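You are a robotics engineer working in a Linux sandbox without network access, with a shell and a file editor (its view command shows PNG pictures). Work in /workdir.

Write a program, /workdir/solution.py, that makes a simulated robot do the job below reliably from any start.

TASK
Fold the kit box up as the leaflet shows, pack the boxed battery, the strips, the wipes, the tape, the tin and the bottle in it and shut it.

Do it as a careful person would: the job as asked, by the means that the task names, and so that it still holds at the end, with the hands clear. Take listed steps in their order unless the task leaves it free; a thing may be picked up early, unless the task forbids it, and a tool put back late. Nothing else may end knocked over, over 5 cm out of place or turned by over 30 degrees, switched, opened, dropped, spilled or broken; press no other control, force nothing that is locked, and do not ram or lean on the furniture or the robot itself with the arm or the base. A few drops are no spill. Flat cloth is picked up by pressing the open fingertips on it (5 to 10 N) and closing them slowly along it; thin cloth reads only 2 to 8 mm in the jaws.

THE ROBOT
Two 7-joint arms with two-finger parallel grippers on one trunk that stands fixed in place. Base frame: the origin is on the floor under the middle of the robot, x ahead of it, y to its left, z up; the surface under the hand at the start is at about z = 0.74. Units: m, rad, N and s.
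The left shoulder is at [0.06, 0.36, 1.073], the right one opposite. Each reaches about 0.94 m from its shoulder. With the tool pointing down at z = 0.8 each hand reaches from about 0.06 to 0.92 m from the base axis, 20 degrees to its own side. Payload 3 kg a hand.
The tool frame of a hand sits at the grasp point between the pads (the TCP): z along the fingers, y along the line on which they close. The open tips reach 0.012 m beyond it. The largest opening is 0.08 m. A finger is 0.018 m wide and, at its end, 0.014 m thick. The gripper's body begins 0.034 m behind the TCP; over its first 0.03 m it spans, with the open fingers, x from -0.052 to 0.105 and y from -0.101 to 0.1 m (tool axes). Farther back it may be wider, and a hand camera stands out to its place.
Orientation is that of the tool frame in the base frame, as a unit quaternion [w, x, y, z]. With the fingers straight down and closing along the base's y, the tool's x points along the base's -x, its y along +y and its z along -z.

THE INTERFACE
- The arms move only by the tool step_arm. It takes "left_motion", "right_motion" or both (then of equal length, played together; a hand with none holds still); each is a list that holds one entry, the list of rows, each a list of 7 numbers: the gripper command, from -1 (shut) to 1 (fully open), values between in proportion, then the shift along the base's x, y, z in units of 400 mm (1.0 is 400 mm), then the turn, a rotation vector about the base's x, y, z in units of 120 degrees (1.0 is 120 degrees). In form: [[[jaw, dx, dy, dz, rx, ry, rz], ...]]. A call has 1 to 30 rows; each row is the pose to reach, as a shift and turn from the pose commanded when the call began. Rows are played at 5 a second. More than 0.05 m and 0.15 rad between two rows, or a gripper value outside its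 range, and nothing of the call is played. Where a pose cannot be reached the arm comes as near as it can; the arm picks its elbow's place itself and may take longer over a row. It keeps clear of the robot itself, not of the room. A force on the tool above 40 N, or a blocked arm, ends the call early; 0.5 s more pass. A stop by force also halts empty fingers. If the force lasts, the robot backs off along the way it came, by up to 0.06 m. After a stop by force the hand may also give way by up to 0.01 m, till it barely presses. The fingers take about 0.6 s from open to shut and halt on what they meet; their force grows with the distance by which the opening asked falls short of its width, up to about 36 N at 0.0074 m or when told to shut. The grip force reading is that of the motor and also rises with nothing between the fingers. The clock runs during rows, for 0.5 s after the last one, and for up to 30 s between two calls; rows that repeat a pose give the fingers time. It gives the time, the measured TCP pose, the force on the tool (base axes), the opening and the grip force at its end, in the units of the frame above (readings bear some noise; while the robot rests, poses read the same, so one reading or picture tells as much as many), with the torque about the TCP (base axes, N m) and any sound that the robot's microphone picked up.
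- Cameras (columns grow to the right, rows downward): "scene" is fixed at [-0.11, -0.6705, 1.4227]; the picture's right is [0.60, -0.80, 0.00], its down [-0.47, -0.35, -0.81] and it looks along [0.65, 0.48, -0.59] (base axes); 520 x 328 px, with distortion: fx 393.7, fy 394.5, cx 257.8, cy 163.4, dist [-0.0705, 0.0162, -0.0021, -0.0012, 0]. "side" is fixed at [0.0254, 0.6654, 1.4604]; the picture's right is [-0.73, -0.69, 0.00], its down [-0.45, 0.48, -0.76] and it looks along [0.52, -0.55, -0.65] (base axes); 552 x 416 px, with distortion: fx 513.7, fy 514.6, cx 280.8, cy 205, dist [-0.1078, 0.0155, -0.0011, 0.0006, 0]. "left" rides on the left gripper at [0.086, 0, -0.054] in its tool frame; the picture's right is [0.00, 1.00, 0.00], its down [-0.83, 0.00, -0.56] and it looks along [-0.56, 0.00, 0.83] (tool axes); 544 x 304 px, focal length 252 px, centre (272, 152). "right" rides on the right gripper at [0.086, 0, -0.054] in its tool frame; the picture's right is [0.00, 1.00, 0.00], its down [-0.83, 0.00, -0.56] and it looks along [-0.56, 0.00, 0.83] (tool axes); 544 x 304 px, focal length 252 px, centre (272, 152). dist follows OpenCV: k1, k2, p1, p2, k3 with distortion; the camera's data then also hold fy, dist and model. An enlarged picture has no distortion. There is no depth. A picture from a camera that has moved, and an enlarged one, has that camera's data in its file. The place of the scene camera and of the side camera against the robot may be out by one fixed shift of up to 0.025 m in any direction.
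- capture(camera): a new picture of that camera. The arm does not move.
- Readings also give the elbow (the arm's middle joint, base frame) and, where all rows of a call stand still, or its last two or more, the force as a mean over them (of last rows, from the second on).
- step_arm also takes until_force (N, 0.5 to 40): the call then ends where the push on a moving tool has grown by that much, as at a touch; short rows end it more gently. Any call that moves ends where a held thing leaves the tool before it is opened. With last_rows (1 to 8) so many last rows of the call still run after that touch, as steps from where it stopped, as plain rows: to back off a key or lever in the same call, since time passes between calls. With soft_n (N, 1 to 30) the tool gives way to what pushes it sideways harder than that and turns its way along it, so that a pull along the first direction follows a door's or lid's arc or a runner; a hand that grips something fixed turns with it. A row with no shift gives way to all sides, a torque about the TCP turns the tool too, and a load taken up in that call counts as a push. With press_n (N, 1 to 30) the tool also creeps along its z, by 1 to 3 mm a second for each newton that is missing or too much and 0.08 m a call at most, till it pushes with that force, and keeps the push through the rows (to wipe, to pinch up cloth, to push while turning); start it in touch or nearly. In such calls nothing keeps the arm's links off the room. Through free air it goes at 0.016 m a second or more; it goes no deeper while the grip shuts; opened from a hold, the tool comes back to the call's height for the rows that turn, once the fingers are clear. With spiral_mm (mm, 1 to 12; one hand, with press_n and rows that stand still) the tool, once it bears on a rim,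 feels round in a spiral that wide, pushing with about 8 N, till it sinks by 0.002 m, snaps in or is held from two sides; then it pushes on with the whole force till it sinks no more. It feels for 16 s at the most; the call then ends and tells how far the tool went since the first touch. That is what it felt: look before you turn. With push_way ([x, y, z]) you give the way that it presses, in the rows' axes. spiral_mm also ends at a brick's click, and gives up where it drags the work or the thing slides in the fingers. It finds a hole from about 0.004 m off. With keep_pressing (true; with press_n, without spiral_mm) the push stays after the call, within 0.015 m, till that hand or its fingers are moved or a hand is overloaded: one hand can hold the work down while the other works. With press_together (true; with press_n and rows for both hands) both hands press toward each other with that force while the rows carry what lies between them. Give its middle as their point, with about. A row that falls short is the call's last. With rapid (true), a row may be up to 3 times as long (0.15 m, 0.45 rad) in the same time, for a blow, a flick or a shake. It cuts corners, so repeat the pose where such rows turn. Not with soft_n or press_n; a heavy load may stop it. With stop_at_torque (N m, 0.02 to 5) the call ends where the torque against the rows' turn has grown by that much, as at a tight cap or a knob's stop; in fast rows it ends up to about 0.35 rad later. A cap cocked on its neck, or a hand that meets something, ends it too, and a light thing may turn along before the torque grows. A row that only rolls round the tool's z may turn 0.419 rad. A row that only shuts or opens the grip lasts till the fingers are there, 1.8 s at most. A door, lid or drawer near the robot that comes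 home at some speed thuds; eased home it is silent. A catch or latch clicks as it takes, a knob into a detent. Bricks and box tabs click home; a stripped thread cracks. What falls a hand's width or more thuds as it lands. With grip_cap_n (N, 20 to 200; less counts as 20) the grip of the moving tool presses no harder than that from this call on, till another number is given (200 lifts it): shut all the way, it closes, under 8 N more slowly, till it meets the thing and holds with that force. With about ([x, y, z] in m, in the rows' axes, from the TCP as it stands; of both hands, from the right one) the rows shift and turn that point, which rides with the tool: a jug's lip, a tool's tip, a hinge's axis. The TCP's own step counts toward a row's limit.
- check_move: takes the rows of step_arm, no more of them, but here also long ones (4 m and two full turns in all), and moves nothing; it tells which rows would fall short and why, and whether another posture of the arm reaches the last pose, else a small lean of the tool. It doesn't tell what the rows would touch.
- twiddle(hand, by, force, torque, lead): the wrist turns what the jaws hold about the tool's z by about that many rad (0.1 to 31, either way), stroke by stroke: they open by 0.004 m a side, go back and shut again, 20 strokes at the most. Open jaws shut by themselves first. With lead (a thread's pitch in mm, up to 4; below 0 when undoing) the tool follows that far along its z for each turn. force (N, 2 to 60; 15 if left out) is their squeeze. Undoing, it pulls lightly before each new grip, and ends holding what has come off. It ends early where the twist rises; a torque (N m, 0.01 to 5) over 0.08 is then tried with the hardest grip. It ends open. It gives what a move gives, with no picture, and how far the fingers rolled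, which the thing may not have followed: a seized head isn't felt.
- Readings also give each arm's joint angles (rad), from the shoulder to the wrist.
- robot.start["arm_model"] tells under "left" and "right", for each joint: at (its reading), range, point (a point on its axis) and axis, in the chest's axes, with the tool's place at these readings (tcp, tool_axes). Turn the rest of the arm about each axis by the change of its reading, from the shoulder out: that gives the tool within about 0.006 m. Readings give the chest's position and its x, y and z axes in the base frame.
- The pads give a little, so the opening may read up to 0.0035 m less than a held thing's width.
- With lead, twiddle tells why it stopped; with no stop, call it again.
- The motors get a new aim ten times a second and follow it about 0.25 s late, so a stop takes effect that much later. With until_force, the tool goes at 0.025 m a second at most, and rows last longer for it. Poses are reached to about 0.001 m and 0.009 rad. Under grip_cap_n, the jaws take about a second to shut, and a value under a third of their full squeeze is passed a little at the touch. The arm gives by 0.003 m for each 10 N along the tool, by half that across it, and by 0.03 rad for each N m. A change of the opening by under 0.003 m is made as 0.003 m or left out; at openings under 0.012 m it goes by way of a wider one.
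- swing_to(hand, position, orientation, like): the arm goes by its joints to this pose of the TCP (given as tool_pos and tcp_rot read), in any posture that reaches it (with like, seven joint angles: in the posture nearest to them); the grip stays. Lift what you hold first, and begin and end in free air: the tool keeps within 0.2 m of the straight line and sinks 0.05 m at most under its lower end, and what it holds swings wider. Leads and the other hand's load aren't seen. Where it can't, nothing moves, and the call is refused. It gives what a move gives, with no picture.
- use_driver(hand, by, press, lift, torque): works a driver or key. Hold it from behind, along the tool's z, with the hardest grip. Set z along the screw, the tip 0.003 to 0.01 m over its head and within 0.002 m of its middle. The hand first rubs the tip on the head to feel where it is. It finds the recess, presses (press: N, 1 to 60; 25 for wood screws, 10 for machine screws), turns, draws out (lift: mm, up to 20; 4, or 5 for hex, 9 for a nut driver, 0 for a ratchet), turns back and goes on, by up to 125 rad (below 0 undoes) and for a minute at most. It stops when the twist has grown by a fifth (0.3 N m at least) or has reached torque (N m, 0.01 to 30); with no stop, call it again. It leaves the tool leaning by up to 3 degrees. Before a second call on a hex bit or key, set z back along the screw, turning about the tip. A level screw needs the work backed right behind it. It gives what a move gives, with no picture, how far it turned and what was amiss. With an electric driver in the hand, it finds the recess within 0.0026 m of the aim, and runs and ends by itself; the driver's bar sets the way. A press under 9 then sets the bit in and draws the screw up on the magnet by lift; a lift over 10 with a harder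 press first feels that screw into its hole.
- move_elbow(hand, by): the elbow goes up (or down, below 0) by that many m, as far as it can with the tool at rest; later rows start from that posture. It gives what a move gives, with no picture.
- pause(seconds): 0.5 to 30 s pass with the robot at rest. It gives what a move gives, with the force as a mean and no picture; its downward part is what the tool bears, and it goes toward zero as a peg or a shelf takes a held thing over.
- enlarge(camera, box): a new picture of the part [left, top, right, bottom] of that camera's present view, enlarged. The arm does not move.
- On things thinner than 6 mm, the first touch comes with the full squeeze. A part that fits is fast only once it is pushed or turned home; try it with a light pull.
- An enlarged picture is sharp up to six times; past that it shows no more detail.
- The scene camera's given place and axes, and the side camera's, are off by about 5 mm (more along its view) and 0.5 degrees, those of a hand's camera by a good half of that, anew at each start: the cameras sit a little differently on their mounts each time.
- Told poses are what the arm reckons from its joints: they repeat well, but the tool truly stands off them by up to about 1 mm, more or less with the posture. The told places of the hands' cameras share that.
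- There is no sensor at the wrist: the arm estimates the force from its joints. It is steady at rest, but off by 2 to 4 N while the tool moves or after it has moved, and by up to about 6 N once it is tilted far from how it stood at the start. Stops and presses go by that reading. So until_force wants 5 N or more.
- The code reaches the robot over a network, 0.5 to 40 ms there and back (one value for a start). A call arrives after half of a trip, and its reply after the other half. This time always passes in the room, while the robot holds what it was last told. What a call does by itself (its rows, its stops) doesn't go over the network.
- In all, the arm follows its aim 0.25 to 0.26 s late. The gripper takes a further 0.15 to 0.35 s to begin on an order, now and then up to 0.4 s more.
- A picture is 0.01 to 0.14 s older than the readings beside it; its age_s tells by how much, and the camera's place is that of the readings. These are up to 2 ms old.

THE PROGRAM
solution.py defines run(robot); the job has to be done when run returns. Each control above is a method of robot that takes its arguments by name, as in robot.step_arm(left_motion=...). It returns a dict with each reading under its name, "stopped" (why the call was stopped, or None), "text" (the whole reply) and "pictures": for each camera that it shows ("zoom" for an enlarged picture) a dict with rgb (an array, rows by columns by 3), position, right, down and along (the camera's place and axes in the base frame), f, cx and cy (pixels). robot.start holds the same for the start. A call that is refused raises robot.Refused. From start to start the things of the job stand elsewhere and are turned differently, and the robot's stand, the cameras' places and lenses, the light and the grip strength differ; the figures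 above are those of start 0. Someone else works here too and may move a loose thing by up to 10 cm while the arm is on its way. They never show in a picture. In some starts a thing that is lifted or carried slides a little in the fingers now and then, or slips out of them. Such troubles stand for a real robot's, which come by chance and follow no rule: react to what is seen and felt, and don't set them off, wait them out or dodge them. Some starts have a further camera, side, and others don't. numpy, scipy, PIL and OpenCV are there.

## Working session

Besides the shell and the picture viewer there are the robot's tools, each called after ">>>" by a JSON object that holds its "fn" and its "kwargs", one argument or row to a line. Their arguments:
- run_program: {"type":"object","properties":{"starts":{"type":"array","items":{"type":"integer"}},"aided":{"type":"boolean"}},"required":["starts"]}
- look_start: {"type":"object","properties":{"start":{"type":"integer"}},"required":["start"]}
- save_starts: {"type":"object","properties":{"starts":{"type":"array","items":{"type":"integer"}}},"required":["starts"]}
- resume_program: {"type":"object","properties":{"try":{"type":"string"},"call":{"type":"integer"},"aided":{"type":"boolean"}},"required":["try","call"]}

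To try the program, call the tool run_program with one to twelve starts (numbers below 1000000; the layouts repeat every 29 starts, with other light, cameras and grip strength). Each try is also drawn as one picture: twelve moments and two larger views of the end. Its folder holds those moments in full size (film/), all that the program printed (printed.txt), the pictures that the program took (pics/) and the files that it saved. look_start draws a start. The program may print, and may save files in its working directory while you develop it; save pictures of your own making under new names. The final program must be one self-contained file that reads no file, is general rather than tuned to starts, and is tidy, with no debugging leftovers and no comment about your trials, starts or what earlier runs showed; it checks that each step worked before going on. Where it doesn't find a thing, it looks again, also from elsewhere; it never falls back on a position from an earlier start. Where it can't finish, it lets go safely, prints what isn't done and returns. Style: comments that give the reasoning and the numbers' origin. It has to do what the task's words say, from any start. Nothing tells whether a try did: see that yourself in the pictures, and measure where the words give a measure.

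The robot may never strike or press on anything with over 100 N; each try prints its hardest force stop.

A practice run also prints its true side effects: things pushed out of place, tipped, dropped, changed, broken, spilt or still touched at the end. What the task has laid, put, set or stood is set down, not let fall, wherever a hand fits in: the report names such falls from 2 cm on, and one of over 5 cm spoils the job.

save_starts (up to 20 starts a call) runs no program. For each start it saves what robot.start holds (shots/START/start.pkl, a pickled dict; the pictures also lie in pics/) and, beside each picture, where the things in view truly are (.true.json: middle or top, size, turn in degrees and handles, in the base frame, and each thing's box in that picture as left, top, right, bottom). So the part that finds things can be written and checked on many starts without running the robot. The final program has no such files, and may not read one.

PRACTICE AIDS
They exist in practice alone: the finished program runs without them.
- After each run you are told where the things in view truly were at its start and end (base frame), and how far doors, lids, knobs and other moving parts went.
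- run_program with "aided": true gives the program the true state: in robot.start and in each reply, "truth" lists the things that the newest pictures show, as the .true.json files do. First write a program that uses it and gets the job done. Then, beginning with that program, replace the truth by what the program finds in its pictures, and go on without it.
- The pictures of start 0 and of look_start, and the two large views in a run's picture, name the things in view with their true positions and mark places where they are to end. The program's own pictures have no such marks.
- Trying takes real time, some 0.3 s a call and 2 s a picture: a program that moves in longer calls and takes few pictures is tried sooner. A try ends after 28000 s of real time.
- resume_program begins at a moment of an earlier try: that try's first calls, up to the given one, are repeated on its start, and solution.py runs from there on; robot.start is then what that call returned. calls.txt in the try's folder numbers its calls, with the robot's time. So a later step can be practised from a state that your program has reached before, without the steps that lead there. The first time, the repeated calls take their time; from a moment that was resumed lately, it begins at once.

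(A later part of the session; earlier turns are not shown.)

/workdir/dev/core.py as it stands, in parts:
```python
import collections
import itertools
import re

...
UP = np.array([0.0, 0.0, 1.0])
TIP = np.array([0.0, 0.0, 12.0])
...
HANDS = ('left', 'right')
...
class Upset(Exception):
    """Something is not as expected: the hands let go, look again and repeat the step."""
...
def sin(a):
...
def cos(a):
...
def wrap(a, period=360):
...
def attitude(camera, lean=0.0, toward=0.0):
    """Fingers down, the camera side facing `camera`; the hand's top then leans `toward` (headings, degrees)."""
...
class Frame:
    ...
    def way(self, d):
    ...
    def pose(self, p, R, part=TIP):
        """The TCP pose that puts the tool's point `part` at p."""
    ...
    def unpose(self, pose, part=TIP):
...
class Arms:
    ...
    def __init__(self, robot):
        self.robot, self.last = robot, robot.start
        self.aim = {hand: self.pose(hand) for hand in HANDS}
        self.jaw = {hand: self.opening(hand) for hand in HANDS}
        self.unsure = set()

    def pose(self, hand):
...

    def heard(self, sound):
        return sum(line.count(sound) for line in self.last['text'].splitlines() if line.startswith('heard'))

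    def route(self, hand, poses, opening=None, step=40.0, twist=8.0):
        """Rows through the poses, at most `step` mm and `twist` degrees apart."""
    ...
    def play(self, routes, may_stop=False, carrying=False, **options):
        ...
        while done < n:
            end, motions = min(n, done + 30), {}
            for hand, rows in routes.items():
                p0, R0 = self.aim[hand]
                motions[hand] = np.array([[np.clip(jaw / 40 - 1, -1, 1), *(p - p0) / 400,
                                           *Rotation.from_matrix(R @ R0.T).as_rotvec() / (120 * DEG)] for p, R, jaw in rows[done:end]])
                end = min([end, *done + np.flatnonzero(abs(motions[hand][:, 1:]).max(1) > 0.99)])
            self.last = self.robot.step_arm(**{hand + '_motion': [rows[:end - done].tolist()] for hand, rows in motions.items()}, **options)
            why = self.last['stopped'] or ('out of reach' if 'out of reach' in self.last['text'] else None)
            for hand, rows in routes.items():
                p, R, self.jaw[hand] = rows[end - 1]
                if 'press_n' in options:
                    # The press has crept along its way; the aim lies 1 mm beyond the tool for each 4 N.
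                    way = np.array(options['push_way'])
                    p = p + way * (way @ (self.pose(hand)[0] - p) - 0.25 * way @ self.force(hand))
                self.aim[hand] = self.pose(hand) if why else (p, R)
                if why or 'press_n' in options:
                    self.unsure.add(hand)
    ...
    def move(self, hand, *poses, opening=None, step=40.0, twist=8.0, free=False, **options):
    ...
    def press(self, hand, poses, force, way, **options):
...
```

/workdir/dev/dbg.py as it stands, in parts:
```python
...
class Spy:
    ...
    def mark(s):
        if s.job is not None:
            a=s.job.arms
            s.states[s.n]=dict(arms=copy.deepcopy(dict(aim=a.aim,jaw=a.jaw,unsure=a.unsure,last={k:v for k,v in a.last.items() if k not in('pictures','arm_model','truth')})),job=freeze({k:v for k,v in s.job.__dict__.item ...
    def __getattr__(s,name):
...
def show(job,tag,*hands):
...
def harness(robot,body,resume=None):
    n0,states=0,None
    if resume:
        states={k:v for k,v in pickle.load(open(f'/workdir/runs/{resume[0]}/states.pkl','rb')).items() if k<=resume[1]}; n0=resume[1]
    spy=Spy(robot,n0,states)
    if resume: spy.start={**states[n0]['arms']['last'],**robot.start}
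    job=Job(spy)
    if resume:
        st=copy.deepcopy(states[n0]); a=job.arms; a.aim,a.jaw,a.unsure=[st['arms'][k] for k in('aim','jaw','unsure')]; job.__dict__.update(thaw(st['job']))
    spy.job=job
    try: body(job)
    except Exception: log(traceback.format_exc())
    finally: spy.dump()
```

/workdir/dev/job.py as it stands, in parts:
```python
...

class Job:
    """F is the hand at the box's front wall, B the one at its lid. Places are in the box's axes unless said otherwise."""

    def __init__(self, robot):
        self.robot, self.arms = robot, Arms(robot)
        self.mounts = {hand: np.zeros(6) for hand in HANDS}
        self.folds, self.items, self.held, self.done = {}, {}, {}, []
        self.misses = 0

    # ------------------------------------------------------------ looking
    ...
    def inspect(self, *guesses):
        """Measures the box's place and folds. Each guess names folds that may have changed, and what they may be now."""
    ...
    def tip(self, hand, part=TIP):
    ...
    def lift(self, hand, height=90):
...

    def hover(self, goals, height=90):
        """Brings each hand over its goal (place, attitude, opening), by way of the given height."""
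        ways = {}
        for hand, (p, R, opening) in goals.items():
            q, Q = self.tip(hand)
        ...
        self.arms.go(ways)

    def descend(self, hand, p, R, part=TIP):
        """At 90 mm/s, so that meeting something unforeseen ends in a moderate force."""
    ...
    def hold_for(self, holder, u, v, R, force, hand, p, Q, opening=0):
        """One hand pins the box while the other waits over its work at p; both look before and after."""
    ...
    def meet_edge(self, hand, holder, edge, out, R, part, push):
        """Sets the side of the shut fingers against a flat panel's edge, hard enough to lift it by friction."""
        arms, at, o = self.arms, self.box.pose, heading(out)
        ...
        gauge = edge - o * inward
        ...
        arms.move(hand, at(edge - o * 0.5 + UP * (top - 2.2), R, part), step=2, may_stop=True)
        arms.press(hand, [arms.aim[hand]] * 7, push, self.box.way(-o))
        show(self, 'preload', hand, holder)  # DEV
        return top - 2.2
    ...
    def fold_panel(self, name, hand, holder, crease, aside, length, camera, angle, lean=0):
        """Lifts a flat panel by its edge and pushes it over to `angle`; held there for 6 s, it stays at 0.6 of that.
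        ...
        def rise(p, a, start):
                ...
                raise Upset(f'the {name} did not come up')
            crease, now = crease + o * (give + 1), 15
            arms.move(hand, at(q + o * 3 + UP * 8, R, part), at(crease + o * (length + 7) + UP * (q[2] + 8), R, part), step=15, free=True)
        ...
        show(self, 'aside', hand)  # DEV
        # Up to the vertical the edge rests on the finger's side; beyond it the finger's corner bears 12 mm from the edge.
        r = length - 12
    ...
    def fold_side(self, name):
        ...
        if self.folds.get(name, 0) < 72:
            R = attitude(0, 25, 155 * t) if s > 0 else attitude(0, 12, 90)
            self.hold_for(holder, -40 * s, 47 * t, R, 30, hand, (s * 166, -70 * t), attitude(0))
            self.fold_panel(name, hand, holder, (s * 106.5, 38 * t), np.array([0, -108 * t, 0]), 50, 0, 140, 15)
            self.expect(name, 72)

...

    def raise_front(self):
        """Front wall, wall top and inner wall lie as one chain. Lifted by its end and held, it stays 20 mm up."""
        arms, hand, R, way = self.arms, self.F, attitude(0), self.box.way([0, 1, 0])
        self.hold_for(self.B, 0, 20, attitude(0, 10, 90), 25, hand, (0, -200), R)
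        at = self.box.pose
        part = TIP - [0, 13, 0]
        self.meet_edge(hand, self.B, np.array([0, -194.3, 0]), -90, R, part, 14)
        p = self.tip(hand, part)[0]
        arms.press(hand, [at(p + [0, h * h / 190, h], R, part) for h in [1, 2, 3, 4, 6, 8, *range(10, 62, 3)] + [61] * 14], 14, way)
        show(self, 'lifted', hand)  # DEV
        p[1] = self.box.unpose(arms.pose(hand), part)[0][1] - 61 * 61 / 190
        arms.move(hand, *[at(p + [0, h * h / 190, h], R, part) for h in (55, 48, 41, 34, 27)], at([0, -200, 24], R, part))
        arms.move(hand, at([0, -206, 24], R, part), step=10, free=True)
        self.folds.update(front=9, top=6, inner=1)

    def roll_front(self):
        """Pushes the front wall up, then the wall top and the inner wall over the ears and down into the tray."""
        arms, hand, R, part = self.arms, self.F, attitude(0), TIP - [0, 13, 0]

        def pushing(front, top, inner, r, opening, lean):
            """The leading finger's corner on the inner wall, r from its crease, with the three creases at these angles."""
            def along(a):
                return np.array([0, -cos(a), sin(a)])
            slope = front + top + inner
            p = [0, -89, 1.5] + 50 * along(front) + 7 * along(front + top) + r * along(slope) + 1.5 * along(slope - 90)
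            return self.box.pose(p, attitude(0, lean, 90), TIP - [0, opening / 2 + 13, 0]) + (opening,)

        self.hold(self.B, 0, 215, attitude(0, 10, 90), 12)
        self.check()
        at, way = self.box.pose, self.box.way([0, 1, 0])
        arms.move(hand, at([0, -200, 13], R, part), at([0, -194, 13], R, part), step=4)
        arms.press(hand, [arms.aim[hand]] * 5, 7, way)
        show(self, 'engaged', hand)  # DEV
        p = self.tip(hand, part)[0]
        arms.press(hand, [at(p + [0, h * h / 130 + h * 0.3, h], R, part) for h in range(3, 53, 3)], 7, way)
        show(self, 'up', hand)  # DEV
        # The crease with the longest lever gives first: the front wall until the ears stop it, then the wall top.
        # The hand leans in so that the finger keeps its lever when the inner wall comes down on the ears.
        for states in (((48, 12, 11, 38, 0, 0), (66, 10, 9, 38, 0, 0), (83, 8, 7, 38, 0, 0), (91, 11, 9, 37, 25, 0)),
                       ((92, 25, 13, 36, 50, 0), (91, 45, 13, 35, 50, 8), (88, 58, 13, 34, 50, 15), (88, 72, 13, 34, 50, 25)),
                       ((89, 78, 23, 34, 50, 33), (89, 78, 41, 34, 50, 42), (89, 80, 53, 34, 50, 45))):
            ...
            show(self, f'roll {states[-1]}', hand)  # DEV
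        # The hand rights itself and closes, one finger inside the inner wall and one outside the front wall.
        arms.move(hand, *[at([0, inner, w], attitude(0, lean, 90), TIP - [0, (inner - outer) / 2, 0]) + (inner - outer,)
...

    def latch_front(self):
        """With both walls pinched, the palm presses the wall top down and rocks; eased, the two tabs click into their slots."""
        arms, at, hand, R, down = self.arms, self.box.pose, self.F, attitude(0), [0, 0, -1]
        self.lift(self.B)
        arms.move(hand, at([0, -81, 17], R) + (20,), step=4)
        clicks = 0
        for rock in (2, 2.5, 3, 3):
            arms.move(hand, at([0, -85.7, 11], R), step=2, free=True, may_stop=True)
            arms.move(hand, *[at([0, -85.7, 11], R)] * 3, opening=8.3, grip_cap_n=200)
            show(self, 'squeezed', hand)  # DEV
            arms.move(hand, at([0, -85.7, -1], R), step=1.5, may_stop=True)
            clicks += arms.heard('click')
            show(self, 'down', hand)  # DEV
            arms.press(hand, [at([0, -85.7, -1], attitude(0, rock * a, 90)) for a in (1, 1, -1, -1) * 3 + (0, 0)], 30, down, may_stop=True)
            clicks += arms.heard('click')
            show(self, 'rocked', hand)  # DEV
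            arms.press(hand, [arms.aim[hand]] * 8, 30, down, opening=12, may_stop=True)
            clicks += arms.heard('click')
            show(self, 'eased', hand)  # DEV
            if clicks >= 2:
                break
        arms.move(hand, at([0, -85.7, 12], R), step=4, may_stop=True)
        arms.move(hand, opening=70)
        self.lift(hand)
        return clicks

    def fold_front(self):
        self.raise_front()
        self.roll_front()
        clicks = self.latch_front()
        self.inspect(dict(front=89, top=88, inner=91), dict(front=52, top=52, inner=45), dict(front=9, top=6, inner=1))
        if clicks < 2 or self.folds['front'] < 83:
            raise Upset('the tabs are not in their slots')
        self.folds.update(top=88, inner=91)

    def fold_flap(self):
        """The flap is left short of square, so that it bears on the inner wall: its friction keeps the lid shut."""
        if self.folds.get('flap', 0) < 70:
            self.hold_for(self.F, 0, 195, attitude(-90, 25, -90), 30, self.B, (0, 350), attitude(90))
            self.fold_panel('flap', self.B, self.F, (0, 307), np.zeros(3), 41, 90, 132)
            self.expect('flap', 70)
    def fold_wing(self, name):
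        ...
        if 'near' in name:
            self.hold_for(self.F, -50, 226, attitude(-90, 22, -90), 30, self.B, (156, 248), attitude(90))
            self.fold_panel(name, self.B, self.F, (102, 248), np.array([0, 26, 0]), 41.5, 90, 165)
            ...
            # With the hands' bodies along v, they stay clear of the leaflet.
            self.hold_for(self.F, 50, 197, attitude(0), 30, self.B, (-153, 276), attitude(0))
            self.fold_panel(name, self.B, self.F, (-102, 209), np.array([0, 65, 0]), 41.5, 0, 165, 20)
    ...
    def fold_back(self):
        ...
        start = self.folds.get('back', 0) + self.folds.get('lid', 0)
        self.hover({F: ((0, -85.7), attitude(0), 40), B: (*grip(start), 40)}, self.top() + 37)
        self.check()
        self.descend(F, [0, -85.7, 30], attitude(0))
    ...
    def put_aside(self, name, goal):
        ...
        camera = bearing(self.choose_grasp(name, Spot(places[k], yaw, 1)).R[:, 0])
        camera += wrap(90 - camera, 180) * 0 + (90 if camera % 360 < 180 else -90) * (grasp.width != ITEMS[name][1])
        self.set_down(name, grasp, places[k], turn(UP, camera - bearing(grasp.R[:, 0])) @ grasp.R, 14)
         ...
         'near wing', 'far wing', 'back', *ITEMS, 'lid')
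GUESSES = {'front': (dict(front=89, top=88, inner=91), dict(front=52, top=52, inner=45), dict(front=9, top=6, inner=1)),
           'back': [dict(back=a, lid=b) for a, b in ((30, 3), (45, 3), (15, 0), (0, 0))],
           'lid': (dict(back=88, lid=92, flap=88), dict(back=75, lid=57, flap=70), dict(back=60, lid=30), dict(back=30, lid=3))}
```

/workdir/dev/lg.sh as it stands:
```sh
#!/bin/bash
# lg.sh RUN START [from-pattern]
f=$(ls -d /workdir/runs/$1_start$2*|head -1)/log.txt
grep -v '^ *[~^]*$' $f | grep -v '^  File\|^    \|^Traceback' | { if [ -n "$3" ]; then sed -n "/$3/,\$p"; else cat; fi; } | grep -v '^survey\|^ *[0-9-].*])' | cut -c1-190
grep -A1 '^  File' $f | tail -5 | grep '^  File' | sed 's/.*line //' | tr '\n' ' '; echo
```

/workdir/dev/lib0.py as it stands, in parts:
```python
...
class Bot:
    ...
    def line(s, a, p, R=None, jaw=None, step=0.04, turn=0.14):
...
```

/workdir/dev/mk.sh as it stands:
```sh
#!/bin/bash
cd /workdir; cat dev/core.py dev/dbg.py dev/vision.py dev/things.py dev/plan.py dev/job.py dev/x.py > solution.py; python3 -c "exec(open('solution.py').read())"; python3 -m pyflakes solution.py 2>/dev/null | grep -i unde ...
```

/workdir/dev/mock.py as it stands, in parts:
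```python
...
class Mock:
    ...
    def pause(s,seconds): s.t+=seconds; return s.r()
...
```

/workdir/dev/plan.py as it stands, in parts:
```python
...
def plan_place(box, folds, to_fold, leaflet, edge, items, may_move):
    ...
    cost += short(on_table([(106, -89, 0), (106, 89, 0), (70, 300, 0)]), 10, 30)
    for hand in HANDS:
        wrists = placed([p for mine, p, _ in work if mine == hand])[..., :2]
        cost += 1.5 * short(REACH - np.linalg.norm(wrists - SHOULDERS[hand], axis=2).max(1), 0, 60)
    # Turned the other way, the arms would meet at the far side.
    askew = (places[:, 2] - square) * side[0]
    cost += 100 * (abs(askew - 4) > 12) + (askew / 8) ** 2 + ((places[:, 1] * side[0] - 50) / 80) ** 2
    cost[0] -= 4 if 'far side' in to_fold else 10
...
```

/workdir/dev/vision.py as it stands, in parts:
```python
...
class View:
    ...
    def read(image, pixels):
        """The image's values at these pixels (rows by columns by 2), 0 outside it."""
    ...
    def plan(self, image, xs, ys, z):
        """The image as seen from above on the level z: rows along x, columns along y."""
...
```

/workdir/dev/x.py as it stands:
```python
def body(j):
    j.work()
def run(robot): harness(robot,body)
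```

```bash
cd /workdir && dev/lg.sh 056 61 | cut -c1-170 | head -120
```

```text
==== survey #0 t=0
edge [430.  -0.] leaflet [870.  19. 740.] clutter 329 {'battery': [598.0, 415.0], 'strips': [735.0, -381.0], 'wipes': [685.0, 503.0], 'tape': [648.0, -266.0], 'tin': [720
==== near side #17 t=22
plan [601. 130.] 148 [] 330.7
#20 check share 0.79 +-0.4 moved [0.1, -0.5],0.0 err [0.9, -0.1],0.2
#25 check share 1.00 +-0.5 moved [0.1, 0.3],-0.0 err [1.0, 0.2],0.1
#30 down 3.4: t=38 l(169.5,37.9,0.8) F(-1,-1,0) op0.0 
   #32 STOP stopped in row 4 (right hand): the force on the tool passed its limit at 40 N (the readings are from after the stop); the commanded pose is now the measured o
!!!! UPSET stopped in row 4 (right hand): the force on the tool passed its limit at 40 N (the readings are from after the stop); the commanded pose is now the measured on
==== near side #32 t=40
#37 inspect share 1.00 +-0.4 moved [-4.0, -1.5],0.0 err [0.0, -0.5],0.4 
plan [605. 129.] 148 [] 331.5
#40 check share 0.80 +-0.5 moved [1.0, 0.2],-0.0 err [1.0, -0.3],0.3
#45 check share 1.00 +-0.6 moved [0.3, 0.1],-0.1 err [1.3, -0.2],0.3
#50 down 3.3: t=62 l(170.3,38.0,0.6) F(-1,-1,1) op0.0 
#52 preload: t=65 l(162.1,37.6,1.2) F(19,-3,6) op0.0 r(-42.1,45.0,6.5) F(2,7,29) op0.3 off(-3,-1,-1d,tilt0) 
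#53 lifted: t=71 l(152.5,37.9,26.8) F(21,-1,7) op0.0 off(-6,-2,0d,tilt0) Rs=30
#56 54: t=77 l(145.9,37.5,28.4) F(9,-0,3) op0.0 off(-6,-2,0d,tilt0) Rs=45
#57 aside: t=80 l(138.7,-68.8,29.0) F(5,4,0) op0.0 off(-9,-5,-2d,tilt0) Rs=49
#58 folded: t=82 l(80.4,-69.7,26.1) F(2,3,7) op0.0 off(-9,-5,-2d,tilt0) Rs=134
#63 inspect share 0.97 +-0.4 moved [-7.0, -3.4],-1.4 err [0.3, 0.1],0.4 
==== far side #63 t=93
plan [556. 108.] 177 [] 2.9
#66 check share 0.91 +-0.6 moved [-0.6, -0.5],0.2 err [-0.3, -0.4],0.5
#68 pinched: t=103 r(109.3,50.0,22.4) F(-1,0,-2) op2.7 Rs=84
#69 slid: t=107 r(109.1,49.5,23.2) F(-1,1,-1) op2.7 
#73 inspect share 0.95 +-0.4 moved [0.7, -0.6],0.1 err [0.7, -0.6],0.3 
plan [555. 109.] 177 [] -1.2
#76 check share 0.95 +-0.5 moved [-1.4, 0.5],-0.1 err [-0.7, -0.2],0.2
#81 check share 0.98 +-0.8 moved [0.4, -0.2],-0.1 err [-0.3, -0.4],0.2
#86 down 3.0: t=130 l(-170.4,38.3,0.0) F(2,1,3) op0.0 Rs=78
#88 preload: t=133 l(-164.7,37.3,1.2) F(-19,2,0) op0.0 r(39.3,45.8,3.6) F(7,8,29) op0.0 
#89 lifted: t=139 l(-154.8,36.5,30.7) F(-18,2,7) op0.0 off(1,-2,0d,tilt0) Ls=35
#92 54: t=145 l(-145.5,37.3,32.5) F(-6,3,0) op0.0 off(0,-2,0d,tilt0) Ls=53
#93 aside: t=148 l(-144.3,-69.1,32.9) F(-8,5,2) op0.0 off(3,-4,1d,tilt0) Ls=50
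#94 folded: t=150 l(-87.2,-70.8,28.1) F(-1,2,6) op0.0 off(3,-4,1d,tilt0) Ls=132
#99 inspect share 0.90 +-0.4 moved [3.9, -3.6],1.9 err [0.4, -0.2],0.5 far side=77
==== near front ear #99 t=162
plan [553. 112.] 179 [] -7.6
#102 check share 0.99 +-0.5 moved [-0.5, 0.7],0.2 err [-0.1, 0.6],0.6
#107 check share 1.00 +-1.1 moved [1.0, -1.6],-0.3 err [0.9, -1.0],0.3
#109 pinched: t=176 l(107.9,-123.1,32.8) F(-2,-0,-1) op2.5 
#115 ear released: t=195 l(73.3,-85.1,83.9) F(-0,0,0) op30.5 RFe=89
==== far front ear #115 t=195
plan [552. 113.] 179 [] -7.5
#117 check share 0.91 +-0.9 moved [-0.3, 1.3],-0.1 err [0.6, 0.3],0.0
#119 pinched: t=203 l(-109.5,-123.1,32.6) F(-0,-1,2) op2.5 Ls=86
#125 ear released: t=221 l(-74.5,-85.4,84.0) F(-1,2,-1) op29.5 LFe=88 Ls=77
==== near back ear #125 t=221
plan [552. 112.] 179 [] -7.6
#128 check share 0.97 +-0.6 moved [-1.1, -0.8],0.3 err [-0.5, -0.5],0.4
#133 check share 0.94 +-1.1 moved [-0.1, 0.8],0.0 err [-0.7, 0.4],0.4
#135 pinched: t=235 r(109.2,124.0,32.6) F(-2,-2,-1) op2.2 
#141 ear released: t=253 r(74.3,85.9,84.1) F(-2,0,-2) op29.5 RBe=88
==== far back ear #141 t=253
plan [554. 112.] 179 [] -7.7
#143 check share 0.88 +-1.7 moved [0.4, 0.8],0.1 err [0.8, 1.1],0.3
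#145 pinched: t=261 r(-108.5,124.3,32.6) F(-2,0,0) op2.7 
#151 ear released: t=279 r(-73.6,86.1,83.8) F(-1,0,-2) op29.5 LBe=89
==== front #151 t=279
plan [553. 111.] 179 [] -7.8
#154 check share 0.96 +-0.5 moved [-2.0, -1.5],0.0 err [-1.2, -0.4],0.4
#159 check share 0.91 +-1.0 moved [1.5, -0.4],-0.3 err [0.3, -0.8],0.1
#164 down 3.1: t=294 l(0.5,-211.7,0.4) F(2,1,4) op0.0 
#166 preload: t=298 l(0.5,-206.6,0.4) F(2,-13,6) op0.0 r(-2.4,20.4,3.5) F(7,7,24) op0.0 
#168 lifted: t=306 l(0.0,-160.3,60.6) F(1,-12,2) op0.0 top=21
   #171 right hand out of reach, approached as far as the arm can: row 3 (row 3: the arm would meet the other arm; short by 0.021 m and 0.0 rad)
!!!! UPSET out of reach ['step', 'fold_front', 'roll_front', 'hold', 'hover', 'go', 'play']
==== front #171 t=310
#176 inspect share 0.98 +-0.5 moved [0.3, 0.5],0.3 err [0.6, -0.3],0.6 front=3/-0 top=13/20 inner=4/-1
plan [553. 112.] 179 [] -7.6
#179 check share 0.98 +-0.7 moved [-1.4, -0.1],0.1 err [-0.8, -0.4],0.6
#184 check share 1.00 +-1.0 moved [0.7, -0.8],-0.1 err [-0.0, -1.2],0.5
#189 down 3.7: t=333 l(-1.1,-212.0,0.9) F(-1,-0,0) op0.0 top=15
#191 preload: t=336 l(-0.6,-201.8,2.4) F(0,-13,4) op0.0 r(-1.2,20.4,3.4) F(7,8,25) op0.0 top=17
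#193 lifted: t=344 l(-0.4,-162.9,63.0) F(3,-12,4) op0.0 inner=10 top=49 front=19
   #196 right hand out of reach, approached as far as the arm can: row 3 (row 3: the arm would meet the other arm; short by 0.018 m and 0.0 rad)
!!!! UPSET out of reach ['step', 'fold_front', 'roll_front', 'hold', 'hover', 'go', 'play']
==== front #196 t=348
#201 inspect share 0.99 +-0.5 moved [0.3, 0.7],0.2 err [1.2, 0.5],0.5 front=11/6 top=15/25 inner=8/1
plan [554. 113.] 179 [] -7.6
#204 check share 0.85 +-0.6 moved [-1.9, 0.8],0.2 err [-0.6, 1.3],0.8
#209 check share 0.86 +-1.1 moved [0.6, -1.8],0.0 err [-0.0, -0.5],0.8
!!!! UPSET the card is not felt where it should be ['step', 'fold_front', 'raise_front', 'meet_edge', 'touch']
==== front #214 t=371
#219 inspect share 1.00 +-0.4 moved [0.6, 1.0],-0.3 err [0.6, -0.5],0.6 front=7/4 top=11/18 inner=2/-2
plan [554. 112.] 179 [] -7.6
#222 check share 0.98 +-0.7 moved [-1.9, 0.0],0.0 err [-1.3, -0.5],0.6
#227 check share 1.00 +-1.1 moved [1.3, -1.2],-0.1 err [0.1, -1.6],0.5
#232 down 3.1: t=393 l(-0.5,-212.1,0.4) F(-1,1,5) op0.0 inner=-1 top=16 front=5
#234 preload: t=396 l(0.0,-206.2,0.4) F(-0,-13,6) op0.0 r(-1.5,21.2,3.4) F(6,7,24) op0.0 inner=2 top=24 front=-0
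#236 lifted: t=405 l(0.2,-162.5,60.4) F(1,-10,3) op0.0 inner=10 top=54 front=15
   #239 right hand out of reach, approached as far as the arm can: row 3 (row 3: the arm would meet the other arm; short by 0.018 m and 0.0 rad)
!!!! UPSET out of reach ['step', 'fold_front', 'roll_front', 'hold', 'hover', 'go', 'play']
```

```bash
cd /workdir && cp dev/job.py dev/job_v2a.py && python3 - <<'EOF'
import re
s=open('dev/job.py').read()
def rep(a,b,cnt=1):
    global s
    assert s.count(a)>=1,a
    s=s.replace(a,b) if cnt==0 else s.replace(a,b,cnt)
# A: ramp
rep("""        arms.press(hand, [arms.aim[hand]] * 7, push, self.box.way(-o))
""","""        # The press overshoots by a share of what is missing, so it is built up in steps.
        for force in np.linspace(8, push, 2 + (push > 15)):
            arms.press(hand, [arms.aim[hand]] * 4, force, self.box.way(-o))
""")
# B
a=s.index("            crease, now = crease + o * (give + 1), 15"); b=s.index("        # Up to the vertical the edge rests")
s=s[:a]+"""            crease, now = crease + o * (give + 1), 12
            clear = crease + o * (length + 7) + UP * (q[2] + 8)
            arms.move(hand, at(q + o * 3 + UP * 8, R, part), at(clear, R, part), at(clear + aside, R, part), step=20, free=True)
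        else:
            self.hover({hand: (crease + aside + o * (length * cos(min(now, 85)) + 22), R, 0)}, 60)
        crease = crease + aside
        p = crease + o * (length * cos(min(now, 85)) + 3.5) + UP * max(2.5, length * sin(now) - 12)
        arms.move(hand, at(p + o * 3, R, part), at(p, R, part), step=15, may_stop=True)
        if now < 50:
            arms.press(hand, [rise(p, a, now) for a in [now] * 5 + [*np.arange(now + 2, 61, 3)]], 10, way)
        show(self, '58', hand)  # DEV
"""+s[b:]
rep("""            R = attitude(0, 25, 155 * t) if s > 0 else attitude(0, 12, 90)
            self.hold_for(holder, -40 * s, 47 * t, R, 30, hand, (s * 166, -70 * t), attitude(0))
            self.fold_panel(name, hand, holder, (s * 106.5, 38 * t), np.array([0, -108 * t, 0]), 50, 0, 140, 15)
""","""            R = attitude(0, 25, 155 * t) if s > 0 else attitude(0, 19, 90)
            self.hold_for(holder, -40 * s, 47 * t, R, 27, hand, (s * 166, -70 * t), attitude(0))
            self.fold_panel(name, hand, holder, (s * 106.5, 34 * t), np.array([0, -104 * t, 0]), 50, 0, 143, 15)
""")
rep("attitude(-90, 25, -90), 30, self.B","attitude(-90, 25, -90), 27, self.B")
rep("attitude(-90, 22, -90), 30, self.B","attitude(-90, 22, -90), 27, self.B")
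rep("attitude(0), 30, self.B","attitude(0), 27, self.B")
# E
a=s.index("    def raise_front(self):"); b=s.index("        # The hand rights itself and closes")
s=s[:a]+'''    def raise_front(self):
        """Front wall, wall top and inner wall lie as one chain. Lifted by its end and held, it stays 25 mm up."""
        arms, at, hand, R, part = self.arms, self.box.pose, self.F, attitude(0), TIP - [0, 13, 0]
        self.hold_for(self.B, 0, 20, attitude(0, 10, 90), 25, hand, (0, -200), R)
        at = self.box.pose
        self.meet_edge(hand, self.B, np.array([0, -194.3, 0]), -90, R, part, 12)
        # A steady push would buckle the 105 mm chain. Bowed by 4 mm, it keeps up 10 N by its own spring.
        p = self.tip(hand, part)[0]
        arms.move(hand, *[at(p + [0, 105 - np.sqrt(105 ** 2 - h * h) + 4 * min(1, h / 40) ** 1.2, h], R, part)
                          for h in [1, 2, 3, 4, 6, 8, *range(10, 59, 3)]])
        show(self, 'lifted', hand)  # DEV
        arms.pause(3)
        p = self.tip(hand, part)[0]
        arms.move(hand, at(p + [0, -4, 8], R, part), at([0, -235, p[2] + 8], R, part), step=20, free=True)

    def roll_front(self):
        """Pushes the front wall up, then the wall top and the inner wall over the ears and down into the tray."""
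        arms, hand = self.arms, self.F
        rest = [self.folds[name] for name in ('front', 'top', 'inner')]
        start = sum(rest)

        def pushing(slope, inward=0):
            """The leading finger on the inner wall's outside, when that has turned by `slope` in all."""
            # The crease with the longest lever gives first: the front wall until the ears stop it, then the wall top.
            load = np.clip((slope - start) / 26, 0, 1)
            top, inner = rest[1] + 8 * load, rest[2] + 8 * load
            front = min(slope - top - inner, 89.5)
            top = min(slope - front - inner, max(79, top))
            # The hand leans in, so that the finger keeps its lever when the inner wall comes down on the ears.
            r, lean = np.interp(slope, (98, 159), (38, 34)), np.interp(slope, (135, 173, 208, 222), (0, 25, 42, 45))
            opening = np.interp(slope, (98, 125), (0, 50))
            p = on_chain(front, top, slope - front - top, r if slope > 90 else 48.3)
            if slope <= 90:
                p += [0, inward * np.interp(slope, (start + 15, max(start + 16, 80)), (1, 0)), -np.interp(slope, (30, 90), (14, 10.3))]
                p[2] = max(p[2], 2.5)
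            return self.box.pose(p, attitude(0, lean, 90), TIP - [0, opening / 2 + 13, 0]) + (opening,)

        p, R = self.box.unpose(pushing(start)[:2])
        p += 12 * np.array([0, -sin(max(start, 90)), -cos(max(start, 90))])
        self.hold_for(self.B, 0, 215, attitude(0, 10, 90), 15, hand, p, R, pushing(start)[2])
        self.descend(hand, p, R)
        inward = 0
        if start < 60:
            # Friction has to carry the end until the push turns the wall by itself.
            arms.move(hand, pushing(start, -2), step=4)
            arms.press(hand, [arms.aim[hand]] * 5, 7, self.box.way([0, 1, 0]))
            inward = np.clip((arms.aim[hand][0] - pushing(start)[0]) @ self.box.axes[:, 1], -6, 8)
            show(self, f'engaged {inward:.1f}', hand)  # DEV
        slopes = [*np.arange(start, 90, 4), *np.arange(max(start, 94), 222, 4), 222]
        for k in range(0, len(slopes), 8):  # DEV
            arms.move(hand, *[pushing(slope, inward) for slope in slopes[k:k + 8]], step=8, twist=3)  # DEV
            show(self, f'roll {slopes[k:k + 8][-1]:.0f}', hand)  # DEV
        #F arms.move(hand, *[pushing(slope, inward) for slope in slopes], step=8, twist=3)
        at = self.box.pose
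'''+s[b:]
a=s.index("    def latch_front(self):"); b=s.index("    def fold_flap(self):")
s=s[:a]+'''    def latch_front(self):
        """With both walls pinched, the palm presses the wall top down and rocks; eased, the two tabs click into their slots."""
        arms, at, hand, R, down = self.arms, self.box.pose, self.F, attitude(0), [0, 0, -1]
        self.lift(self.B)
        arms.move(hand, at([0, -81, 17], R) + (20,), step=4)
        for rock in (2, 2.5, 3, 3):
            arms.move(hand, at([0, -85.7, 11], R), step=2, free=True, may_stop=True)
            arms.move(hand, *[at([0, -85.7, 11], R)] * 3, opening=8.3, grip_cap_n=200)
            show(self, 'squeezed', hand)  # DEV
            arms.move(hand, at([0, -85.7, -1], R), step=1.5, may_stop=True)
            show(self, 'down', hand)  # DEV
            arms.press(hand, [at([0, -85.7, -1], attitude(0, rock * a, 90)) for a in (1, 1, -1, -1) * 3 + (0, 0)], 30, down, may_stop=True)
            show(self, 'rocked', hand)  # DEV
            arms.press(hand, [arms.aim[hand]] * 8, 30, down, opening=12, may_stop=True)
            show(self, 'eased', hand)  # DEV
            if arms.clicks >= 2:
                break
        arms.move(hand, at([0, -85.7, 12], R), step=4, may_stop=True)
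        arms.move(hand, opening=70)
        self.lift(hand)

    def fold_front(self):
        def chain():
            return [self.folds.get(name, 0) for name in ('front', 'top', 'inner')]

        if sum(chain()) < 235:
            self.arms.clicks = 0
            if on_chain(*chain(), 48.3)[2] < 13:
                self.raise_front()
                self.inspect(dict(front=9, top=8, inner=3), dict(front=0, top=0, inner=0))
                if on_chain(*chain(), 48.3)[2] < 13:
                    raise Upset('the front wall did not come up')
            self.roll_front()
            self.latch_front()
        elif self.arms.clicks < 2:
            self.hover({self.F: ((0, -81), attitude(0), 45)})
            self.descend(self.F, [0, -81, 17], attitude(0))
            self.latch_front()
        self.inspect(*GUESSES['front'])
        if self.arms.clicks < 2 or self.folds['front'] < 83:
            raise Upset('the tabs are not in their slots')
        self.folds.update(top=88, inner=91)

'''+s[b:]
rep('''class Job:
''','''def on_chain(front, top, inner, r):
    """The point on the inner wall's outside that lies r from its crease, with the three creases at these angles."""
    def along(a):
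        return np.array([0, -cos(a), sin(a)])
    slope = front + top + inner
    return [0, -89, 1.5] + 50 * along(front) + 7 * along(front + top) + r * along(slope) + 1.5 * along(slope - 90)


class Job:
''')
rep("""GUESSES = {'front': (dict(front=89, top=88, inner=91), dict(front=52, top=52, inner=45), dict(front=9, top=6, inner=1)),""",
"""GUESSES = {'front': [dict(front=a, top=b, inner=c) for a, b, c in ((89, 88, 91), (52, 52, 45), (50, 25, 5), (30, 10, 3), (7, 6, 1))],""")
rep("""        for hand in HANDS:
            p, R = arms.pose(hand)
            arms.move(hand, (p + UP * 10, R), (p + UP * 30, R), step=8, free=True, may_stop=True)
""","""        # The arm that reaches farther lies over the other one, so it rises first.
        for hand in sorted(HANDS, key=lambda h: -arms.pose(h)[0][0]):
            p, R = arms.pose(hand)
            with contextlib.suppress(Upset):
                arms.move(hand, (p + UP * 10, R), (p + UP * 30, R), step=8, free=True, may_stop=True)
""")
rep("        camera += wrap(90 - camera, 180) * 0 + (90","        camera += (90")
open('dev/job.py','w').write(s)
s=open('dev/core.py').read()
rep("import collections\n","import collections\nimport contextlib\n")
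rep("        self.unsure = set()\n","        self.unsure, self.clicks = set(), 0\n")
rep('''    def heard(self, sound):
        return sum(line.count(sound) for line in self.last['text'].splitlines() if line.startswith('heard'))

''','')
rep("""            why = self.last['stopped'] or ('out of reach' if 'out of reach' in self.last['text'] else None)
""","""            self.clicks += sum(line.count('click') for line in self.last['text'].splitlines() if line.startswith('heard'))
            why = self.last['stopped']
            if 'out of reach' in self.last['text'] and any(np.linalg.norm(self.pose(h)[0] - routes[h][end - 1][0]) > 4 for h in routes):
                why = why or 'out of reach'
""")
open('dev/core.py','w').write(s)
s=open('dev/plan.py').read()
rep("cost += 100 * (abs(askew - 4) > 12)","cost += 100 * (abs(askew - 5) > 11.5)")
open('dev/plan.py','w').write(s)
s=open('dev/dbg.py').read()
rep("unsure=a.unsure,","unsure=a.unsure,clicks=a.clicks,")
rep("a.aim,a.jaw,a.unsure=[st['arms'][k] for k in('aim','jaw','unsure')]","a.aim,a.jaw,a.unsure,a.clicks=[st['arms'][k] for k in('aim','jaw','unsure','clicks')]")
open('dev/dbg.py','w').write(s)
EOF
sed -i 's/        arms, at, hand, R, part = self.arms, self.box.pose, self.F, attitude(0), TIP - \[0, 13, 0\]/        arms, hand, R, part = self.arms, self.F, attitude(0), TIP - [0, 13, 0]/' dev/job.py
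dev/mk.sh; python3 dev/mock.py 0 4 22
```

```text
23:33:50
0 done 19 of 19 t=681 calls 326 cpu 5
4 done 19 of 19 t=702 calls 338 cpu 6
22 done 19 of 19 t=745 calls 361 cpu 6
```

```bash
cd /workdir && python3 - <<'EOF'
s=open('dev/job.py').read()
def rep(a,b):
    global s
    assert s.count(a)>=1,a
    s=s.replace(a,b)
rep('''    def hover(self, goals, height=90):
        """Brings each hand over its goal (place, attitude, opening), by way of the given height."""
        ways = {}
''','''    def hover(self, goals, height=None):
        """Brings each hand over its goal (place, attitude, opening), by way of a height that clears the box."""
        ways, height = {}, height or self.top() + 37
''')
rep(", self.top() + 37)\n",")\n")
open('dev/job.py','w').write(s)
EOF
grep -n "top() + 37" dev/job.py; dev/mk.sh; python3 dev/mock.py 0
```

```text
161:        ways, height = {}, height or self.top() + 37
23:34:21
0 done 19 of 19 t=681 calls 326 cpu 5
```

>>> {"fn": "run_program", "kwargs": {
  "starts": [58,61,62,80],
  "aided": true
}}

```text
start 58: the program ran to its end; ended at 175 s after 102 calls; force stops 0; side effects: none; picture: runs/057_start58/film.png
truly, at the start (base frame, m): kit box middle [0.446, -0.032, 0.741], turned -158.0 degrees; boxed battery middle [0.569, 0.376, 0.748], turned -137.0 degrees; kit box inside top [0.446, -0.034, 0.743], turned -158.0 degrees; strips middle [0.537, -0.457, 0.748], turned -13.0 degrees; wipes middle [0.529, 0.225, 0.749], turned -56.0 degrees; tape middle [0.355, -0.427, 0.75], turned -60.0 degrees; tin middle [0.647, 0.205, 0.749], turned 153.0 degrees; bottle middle [0.628, -0.455, 0.749], turned -126.0 degrees; kit box lid flap middle [0.569, -0.336, 0.741], turned to 0.0 degrees (shut 90.0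, open 0.0); kit box lid middle [0.53, -0.239, 0.741], turned to 0.0 degrees (shut 90.0, open 0.0); kit box right lid wing middle [0.418, -0.288, 0.741], turned to 0.0 degrees (shut 90.0, open 0.0); kit box left lid wing middle [0.643, -0.196, 0.741], turned to 0.0 degrees (shut 90.0, open 0.0); kit box back wall middle [0.489, -0.138, 0.741], turned to -0.0 degrees (shut 90.0, open 0.0); kit box left front ear middle [0.524, 0.124, 0.741], turned to -0.0 degrees (shut 90.0, open 0.0); kit box right back ear middle [0.367, -0.187, 0.741], turned to 0.0 degrees (shut 90.0, open 0.0); kit box left side middle [0.568, 0.017, 0.741], turned to 0.0 degrees (shut 90.0, open 0.0)
truly, at the end (base frame, m): kit box middle [0.418, 0.004, 0.741], turned -176.0 degrees; boxed battery middle [0.569, 0.376, 0.748], turned -137.0 degrees; kit box inside top [0.418, 0.002, 0.743], turned -176.0 degrees; strips middle [0.537, -0.457, 0.748], turned -13.0 degrees; wipes middle [0.529, 0.225, 0.749], turned -56.0 degrees; tape middle [0.355, -0.427, 0.75], turned -60.0 degrees; tin middle [0.647, 0.205, 0.749], turned 153.0 degrees; bottle middle [0.628, -0.455, 0.749], turned -126.0 degrees; kit box lid middle [0.432, -0.219, 0.742], turned to -0.1 degrees (shut 90.0, open 0.0); kit box right front ear middle [0.3, 0.111, 0.766], turned to -0.8 degrees (shut 90.0, open 0.0); kit box back wall middle [0.425, -0.11, 0.742], turned to 0.1 degrees (shut 90.0, open 0.0); kit box lid flap middle [0.439, -0.323, 0.742], turned to 0.0 degrees (shut 90.0, open 0.0); kit box right lid wing middle [0.311, -0.23, 0.742], turned to 0.0 degrees (shut 90.0, open 0.0); kit box left lid wing middle [0.554, -0.214, 0.742], turned to 0.1 degrees (shut 90.0, open 0.0); kit box right back ear middle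 [0.315, -0.117, 0.766], turned to -0.8 degrees (shut 90.0, open 0.0); kit box left back ear middle [0.536, -0.102, 0.766], turned to -0.9 degrees (shut 90.0, open 0.0)
truly, parts that move: kit box lid flap turns from 90 (shut) to 0 (open) degrees: 0 at the start, 0 to 0 on the way, 0 at the end; kit box lid turns from 90 (shut) to 0 (open) degrees: 0 at the start, -0.2 to 0.1 on the way, -0.1 at the end; kit box right lid wing turns from 90 (shut) to 0 (open) degrees: 0 at the start, 0 to 0 on the way, 0 at the end; kit box left lid wing turns from 90 (shut) to 0 (open) degrees: 0 at the start, 0 to 0.1 on the way, 0.1 at the end; kit box back wall turns from 90 (shut) to 0 (open) degrees: -0 at the start, -0.2 to 0.2 on the way, 0.1 at the end; kit box left front ear turns from 90 (shut) to 0 (open) degrees: -0 at the start, -7.4 to 0.1 on the way, -0.9 at the end; kit box right back ear turns from 90 (shut) to 0 (open) degrees: 0 at the start, -10.5 to 0.1 on the way, -0.8 at the end; kit box left side turns from 90 (shut) to 0 (open) degrees: 0 at the start, 0 to 138.1 on the way, 80.8 at the end

start 61: the program ran to its end; ended at 594 s after 338 calls; force stops 1, the hardest at 42 N; side effects: none; picture: runs/057_start61/film.png
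truly, at the start (base frame, m): kit box middle [0.602, 0.13, 0.741], turned 147.0 degrees; boxed battery middle [0.601, 0.416, 0.748], turned -96.0 degrees; kit box inside top [0.601, 0.129, 0.743], turned 147.0 degrees; strips middle [0.735, -0.381, 0.748], turned 11.0 degrees; wipes middle [0.689, 0.503, 0.749], turned -4.0 degrees; tape middle [0.646, -0.268, 0.75], turned 79.0 degrees; tin middle [0.724, 0.371, 0.749], turned 97.0 degrees; bottle middle [0.787, -0.267, 0.749], turned -139.0 degrees; kit box left lid wing middle [0.582, -0.126, 0.741], turned to 0.0 degrees (shut 90.0, open 0.0); kit box lid flap middle [0.425, -0.146, 0.741], turned to 0.0 degrees (shut 90.0, open 0.0); kit box lid middle [0.482, -0.058, 0.741], turned to -0.0 degrees (shut 90.0, open 0.0); kit box right front ear middle [0.553, 0.298, 0.741], turned to -0.0 degrees (shut 90.0, open 0.0); kit box left back ear middle [0.651, -0.037, 0.741], turned to 0.0 degrees (shut 90.0, open 0.0); kit box right side middle [0.491, 0.201, 0.741], turned to 0.0 degrees (shut 90.0, open 0.0); kit box back wall middle [0.54, 0.034, 0.741], turned to -0.0 degrees (shut 90.0, open 0.0); kit box front wall middle [0.664, 0.226, 0.741], turned to -0.0 degrees (shut 90.0, open 0.0)
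truly, at the end (base frame, m): kit box middle [0.563, 0.109, 0.742], turned 179.0 degrees; boxed battery middle [0.601, 0.416, 0.748], turned -96.0 degrees; kit box inside top [0.563, 0.107, 0.743], turned 179.0 degrees; strips middle [0.735, -0.381, 0.748], turned 11.0 degrees; wipes middle [0.689, 0.503, 0.749], turned -4.0 degrees; tape middle [0.646, -0.268, 0.75], turned 79.0 degrees; tin middle [0.724, 0.371, 0.749], turned 97.0 degrees; bottle middle [0.787, -0.267, 0.749], turned -139.0 degrees; kit box left lid wing middle [0.68, -0.12, 0.742], turned to 0.3 degrees (shut 90.0, open 0.0); kit box right back ear middle [0.483, 0.023, 0.767], turned to 88.0 degrees (shut 90.0, open 0.0); kit box right lid wing middle [0.459, -0.116, 0.761], turned to 96.5 degrees (shut 90.0, open 0.0); kit box back wall middle [0.561, -0.006, 0.742], turned to -0.1 degrees (shut 90.0, open 0.0); kit box lid middle [0.559, -0.115, 0.741], turned to 0.0 degrees (shut 90.0, open 0.0); kit box lid flap middle [0.557, -0.204, 0.761], turned to 73.2 degrees (shut 90.0, open 0.0); kit box left back ear middle [0.64, 0.021, 0.767], turned to 88.5 degrees (shut 90.0, open 0.0); kit box right side middle [0.456, 0.111, 0.767], turned to 89.2 degrees (shut 90.0, open 0.0)
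truly, parts that move: kit box left lid wing turns from 90 (shut) to 0 (open) degrees: 0 at the start, 0 to 0.3 on the way, 0.3 at the end; kit box lid flap turns from 90 (shut) to 0 (open) degrees: 0 at the start, 0 to 126.1 on the way, 73.2 at the end; kit box lid turns from 90 (shut) to 0 (open) degrees: -0 at the start, -0.2 to 0.5 on the way, 0 at the end; kit box right front ear turns from 90 (shut) to 0 (open) degrees: -0 at the start, -10 to 149.9 on the way, 89.6 at the end; kit box left back ear turns from 90 (shut) to 0 (open) degrees: 0 at the start, -4.2 to 151.2 on the way, 88.5 at the end; kit box right side turns from 90 (shut) to 0 (open) degrees: 0 at the start, 0 to 139.4 on the way, 89.2 at the end; kit box back wall turns from 90 (shut) to 0 (open) degrees: -0 at the start, -0.7 to 1.6 on the way, -0.1 at the end; kit box front wall turns from 90 (shut) to 0 (open) degrees: -0 at the start, -1.2 to 93.6 on the way, 89.4 at the end

start 62: the program ran to its end; ended at 573 s after 323 calls; force stops 0; side effects: none; picture: runs/057_start62/film.png
truly, at the start (base frame, m): kit box middle [0.655, 0.051, 0.741], turned 31.0 degrees; boxed battery middle [0.612, 0.437, 0.748], turned -43.0 degrees; kit box inside top [0.654, 0.052, 0.743], turned 31.0 degrees; strips middle [0.799, -0.278, 0.748], turned -91.0 degrees; wipes middle [0.73, 0.357, 0.749], turned -114.0 degrees; tape middle [0.611, -0.301, 0.75], turned 176.0 degrees; tin middle [0.819, 0.348, 0.749], turned -170.0 degrees; bottle middle [0.569, -0.4, 0.749], turned 76.0 degrees; kit box left front ear middle [0.603, -0.116, 0.741], turned to -0.0 degrees (shut 90.0, open 0.0); kit box inner wall middle [0.744, -0.095, 0.741], turned to -0.0 degrees (shut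 90.0, open 0.0); kit box wall top middle [0.729, -0.071, 0.741], turned to -0.0 degrees (shut 90.0, open 0.0); kit box front wall middle [0.715, -0.047, 0.741], turned to -0.0 degrees (shut 90.0, open 0.0); kit box left side middle [0.543, -0.018, 0.741], turned to 0.0 degrees (shut 90.0, open 0.0); kit box right front ear middle [0.827, 0.021, 0.741], turned to -0.0 degrees (shut 90.0, open 0.0); kit box left back ear middle [0.483, 0.079, 0.741], turned to 0.0 degrees (shut 90.0, open 0.0); kit box back wall middle [0.595, 0.148, 0.741], turned to -0.0 degrees (shut 90.0, open 0.0)
truly, at the end (base frame, m): kit box middle [0.614, -0.077, 0.742], turned -5.0 degrees; boxed battery middle [0.612, 0.437, 0.748], turned -43.0 degrees; kit box inside top [0.614, -0.075, 0.743], turned -5.0 degrees; strips middle [0.799, -0.278, 0.748], turned -91.0 degrees; wipes middle [0.73, 0.357, 0.749], turned -114.0 degrees; tape middle [0.642, -0.321, 0.75], turned 176.0 degrees; tin middle [0.819, 0.348, 0.749], turned -170.0 degrees; bottle middle [0.569, -0.4, 0.749], turned 76.0 degrees; kit box right lid wing middle [0.754, 0.139, 0.742], turned to 1.4 degrees (shut 90.0, open 0.0); kit box left back ear middle [0.542, 0.017, 0.767], turned to 86.0 degrees (shut 90.0, open 0.0); kit box left lid wing middle [0.532, 0.157, 0.761], turned to 94.4 degrees (shut 90.0, open 0.0); kit box back wall middle [0.623, 0.037, 0.742], turned to -0.1 degrees (shut 90.0, open 0.0); kit box lid middle [0.632, 0.145, 0.741], turned to 0.1 degrees (shut 90.0, open 0.0); kit box lid flap middle [0.64, 0.234, 0.761], turned to 74.6 degrees (shut 90.0, open 0.0); kit box right back ear middle [0.7, 0.003, 0.767], turned to 86.9 degrees (shut 90.0, open 0.0); box leaflet middle [1.002, 0.178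, 0.873], turned -94.0 degrees
truly, parts that move: kit box left front ear turns from 90 (shut) to 0 (open) degrees: -0 at the start, -11.4 to 147.5 on the way, 89.6 at the end; kit box inner wall turns from 90 (shut) to 0 (open) degrees: -0 at the start, -4.3 to 122.4 on the way, 91.4 at the end; kit box wall top turns from 90 (shut) to 0 (open) degrees: -0 at the start, -0.3 to 88.1 on the way, 87.8 at the end; kit box front wall turns from 90 (shut) to 0 (open) degrees: -0 at the start, -0 to 92.4 on the way, 89.4 at the end; kit box left side turns from 90 (shut) to 0 (open) degrees: 0 at the start, 0 to 140 on the way, 89.1 at the end; kit box right front ear turns from 90 (shut) to 0 (open) degrees: -0 at the start, -3.7 to 150.8 on the way, 89.6 at the end; kit box left back ear turns from 90 (shut) to 0 (open) degrees: 0 at the start, -0.8 to 146.8 on the way, 86 at the end; kit box back wall turns from 90 (shut) to 0 (open) degrees: -0 at the start, -0.5 to 1.6 on the way, -0.1 at the end

start 80: the program ran to its end; ended at 436 s after 257 calls; force stops 0; side effects: kitbox inner is still touched; picture: runs/057_start80/film.png
truly, at the start (base frame, m): kit box middle [0.55, 0.13, 0.741], turned 142.0 degrees; boxed battery middle [0.643, 0.358, 0.748], turned -24.0 degrees; kit box inside top [0.549, 0.129, 0.743], turned 142.0 degrees; strips middle [0.551, -0.254, 0.748], turned -170.0 degrees; wipes middle [0.849, 0.234, 0.749], turned 141.0 degrees; tape middle [0.504, -0.382, 0.75], turned -46.0 degrees; tin middle [0.811, 0.398, 0.749], turned 88.0 degrees; bottle middle [0.473, -0.239, 0.749], turned -91.0 degrees; kit box left lid wing middle [0.506, -0.123, 0.741], turned to 0.0 degrees (shut 90.0, open 0.0); kit box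 right front ear middle [0.516, 0.302, 0.741], turned to 0.0 degrees (shut 90.0, open 0.0); kit box left back ear middle [0.584, -0.04, 0.741], turned to 0.0 degrees (shut 90.0, open 0.0); kit box right side middle [0.446, 0.211, 0.741], turned to 0.0 degrees (shut 90.0, open 0.0); kit box front wall middle [0.62, 0.221, 0.741], turned to -0.0 degrees (shut 90.0, open 0.0); kit box lid flap middle [0.348, -0.128, 0.741], turned to 0.0 degrees (shut 90.0, open 0.0); kit box wall top middle [0.637, 0.243, 0.741], turned to -0.0 degrees (shut 90.0, open 0.0); kit box lid middle [0.413, -0.046, 0.741], turned to 0.0 degrees (shut 90.0, open 0.0)
truly, at the end (base frame, m): kit box middle [0.524, 0.131, 0.742], turned 175.0 degrees; boxed battery middle [0.63, 0.434, 0.748], turned -27.0 degrees; kit box inside top [0.524, 0.129, 0.743], turned 175.0 degrees; strips middle [0.551, -0.254, 0.748], turned -170.0 degrees; wipes middle [0.849, 0.234, 0.749], turned 141.0 degrees; tape middle [0.504, -0.382, 0.75], turned -46.0 degrees; tin middle [0.811, 0.398, 0.749], turned 88.0 degrees; bottle middle [0.456, -0.286, 0.749], turned 180.0 degrees; kit box lid middle [0.504, -0.091, 0.741], turned to 0.0 degrees (shut 90.0, open 0.0); kit box inner wall middle [0.531, 0.202, 0.802], turned to 55.7 degrees (shut 90.0, open 0.0); kit box wall top middle [0.533, 0.227, 0.794], turned to 32.9 degrees (shut 90.0, open 0.0); kit box front wall middle [0.533, 0.224, 0.766], turned to 79.7 degrees (shut 90.0, open 0.0); kit box right front ear middle [0.451, 0.224, 0.771], turned to 89.7 degrees (shut 90.0, open 0.0); kit box left front ear middle [0.614, 0.21, 0.771], turned to 88.1 degrees (shut 90.0, open 0.0); kit box back wall middle [0.514, 0.017, 0.742], turned to -0.0 degrees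 (shut 90.0, open 0.0); kit box lid flap middle [0.494, -0.196, 0.742], turned to 0.1 degrees (shut 90.0, open 0.0)
truly, parts that move: kit box left lid wing turns from 90 (shut) to 0 (open) degrees: 0 at the start, 0 to 0.1 on the way, 0.1 at the end; kit box right front ear turns from 90 (shut) to 0 (open) degrees: 0 at the start, -8.2 to 152.8 on the way, 89.7 at the end; kit box left back ear turns from 90 (shut) to 0 (open) degrees: 0 at the start, -1.2 to 151.1 on the way, 88.8 at the end; kit box right side turns from 90 (shut) to 0 (open) degrees: 0 at the start, 0 to 138.5 on the way, 81.3 at the end; kit box front wall turns from 90 (shut) to 0 (open) degrees: -0 at the start, -0.4 to 92.5 on the way, 79.7 at the end; kit box lid flap turns from 90 (shut) to 0 (open) degrees: 0 at the start, 0 to 0.1 on the way, 0.1 at the end; kit box wall top turns from 90 (shut) to 0 (open) degrees: -0 at the start, -0.3 to 51.9 on the way, 32.9 at the end; kit box lid turns from 90 (shut) to 0 (open) degrees: 0 at the start, -0.2 to 1 on the way, 0 at the end
```

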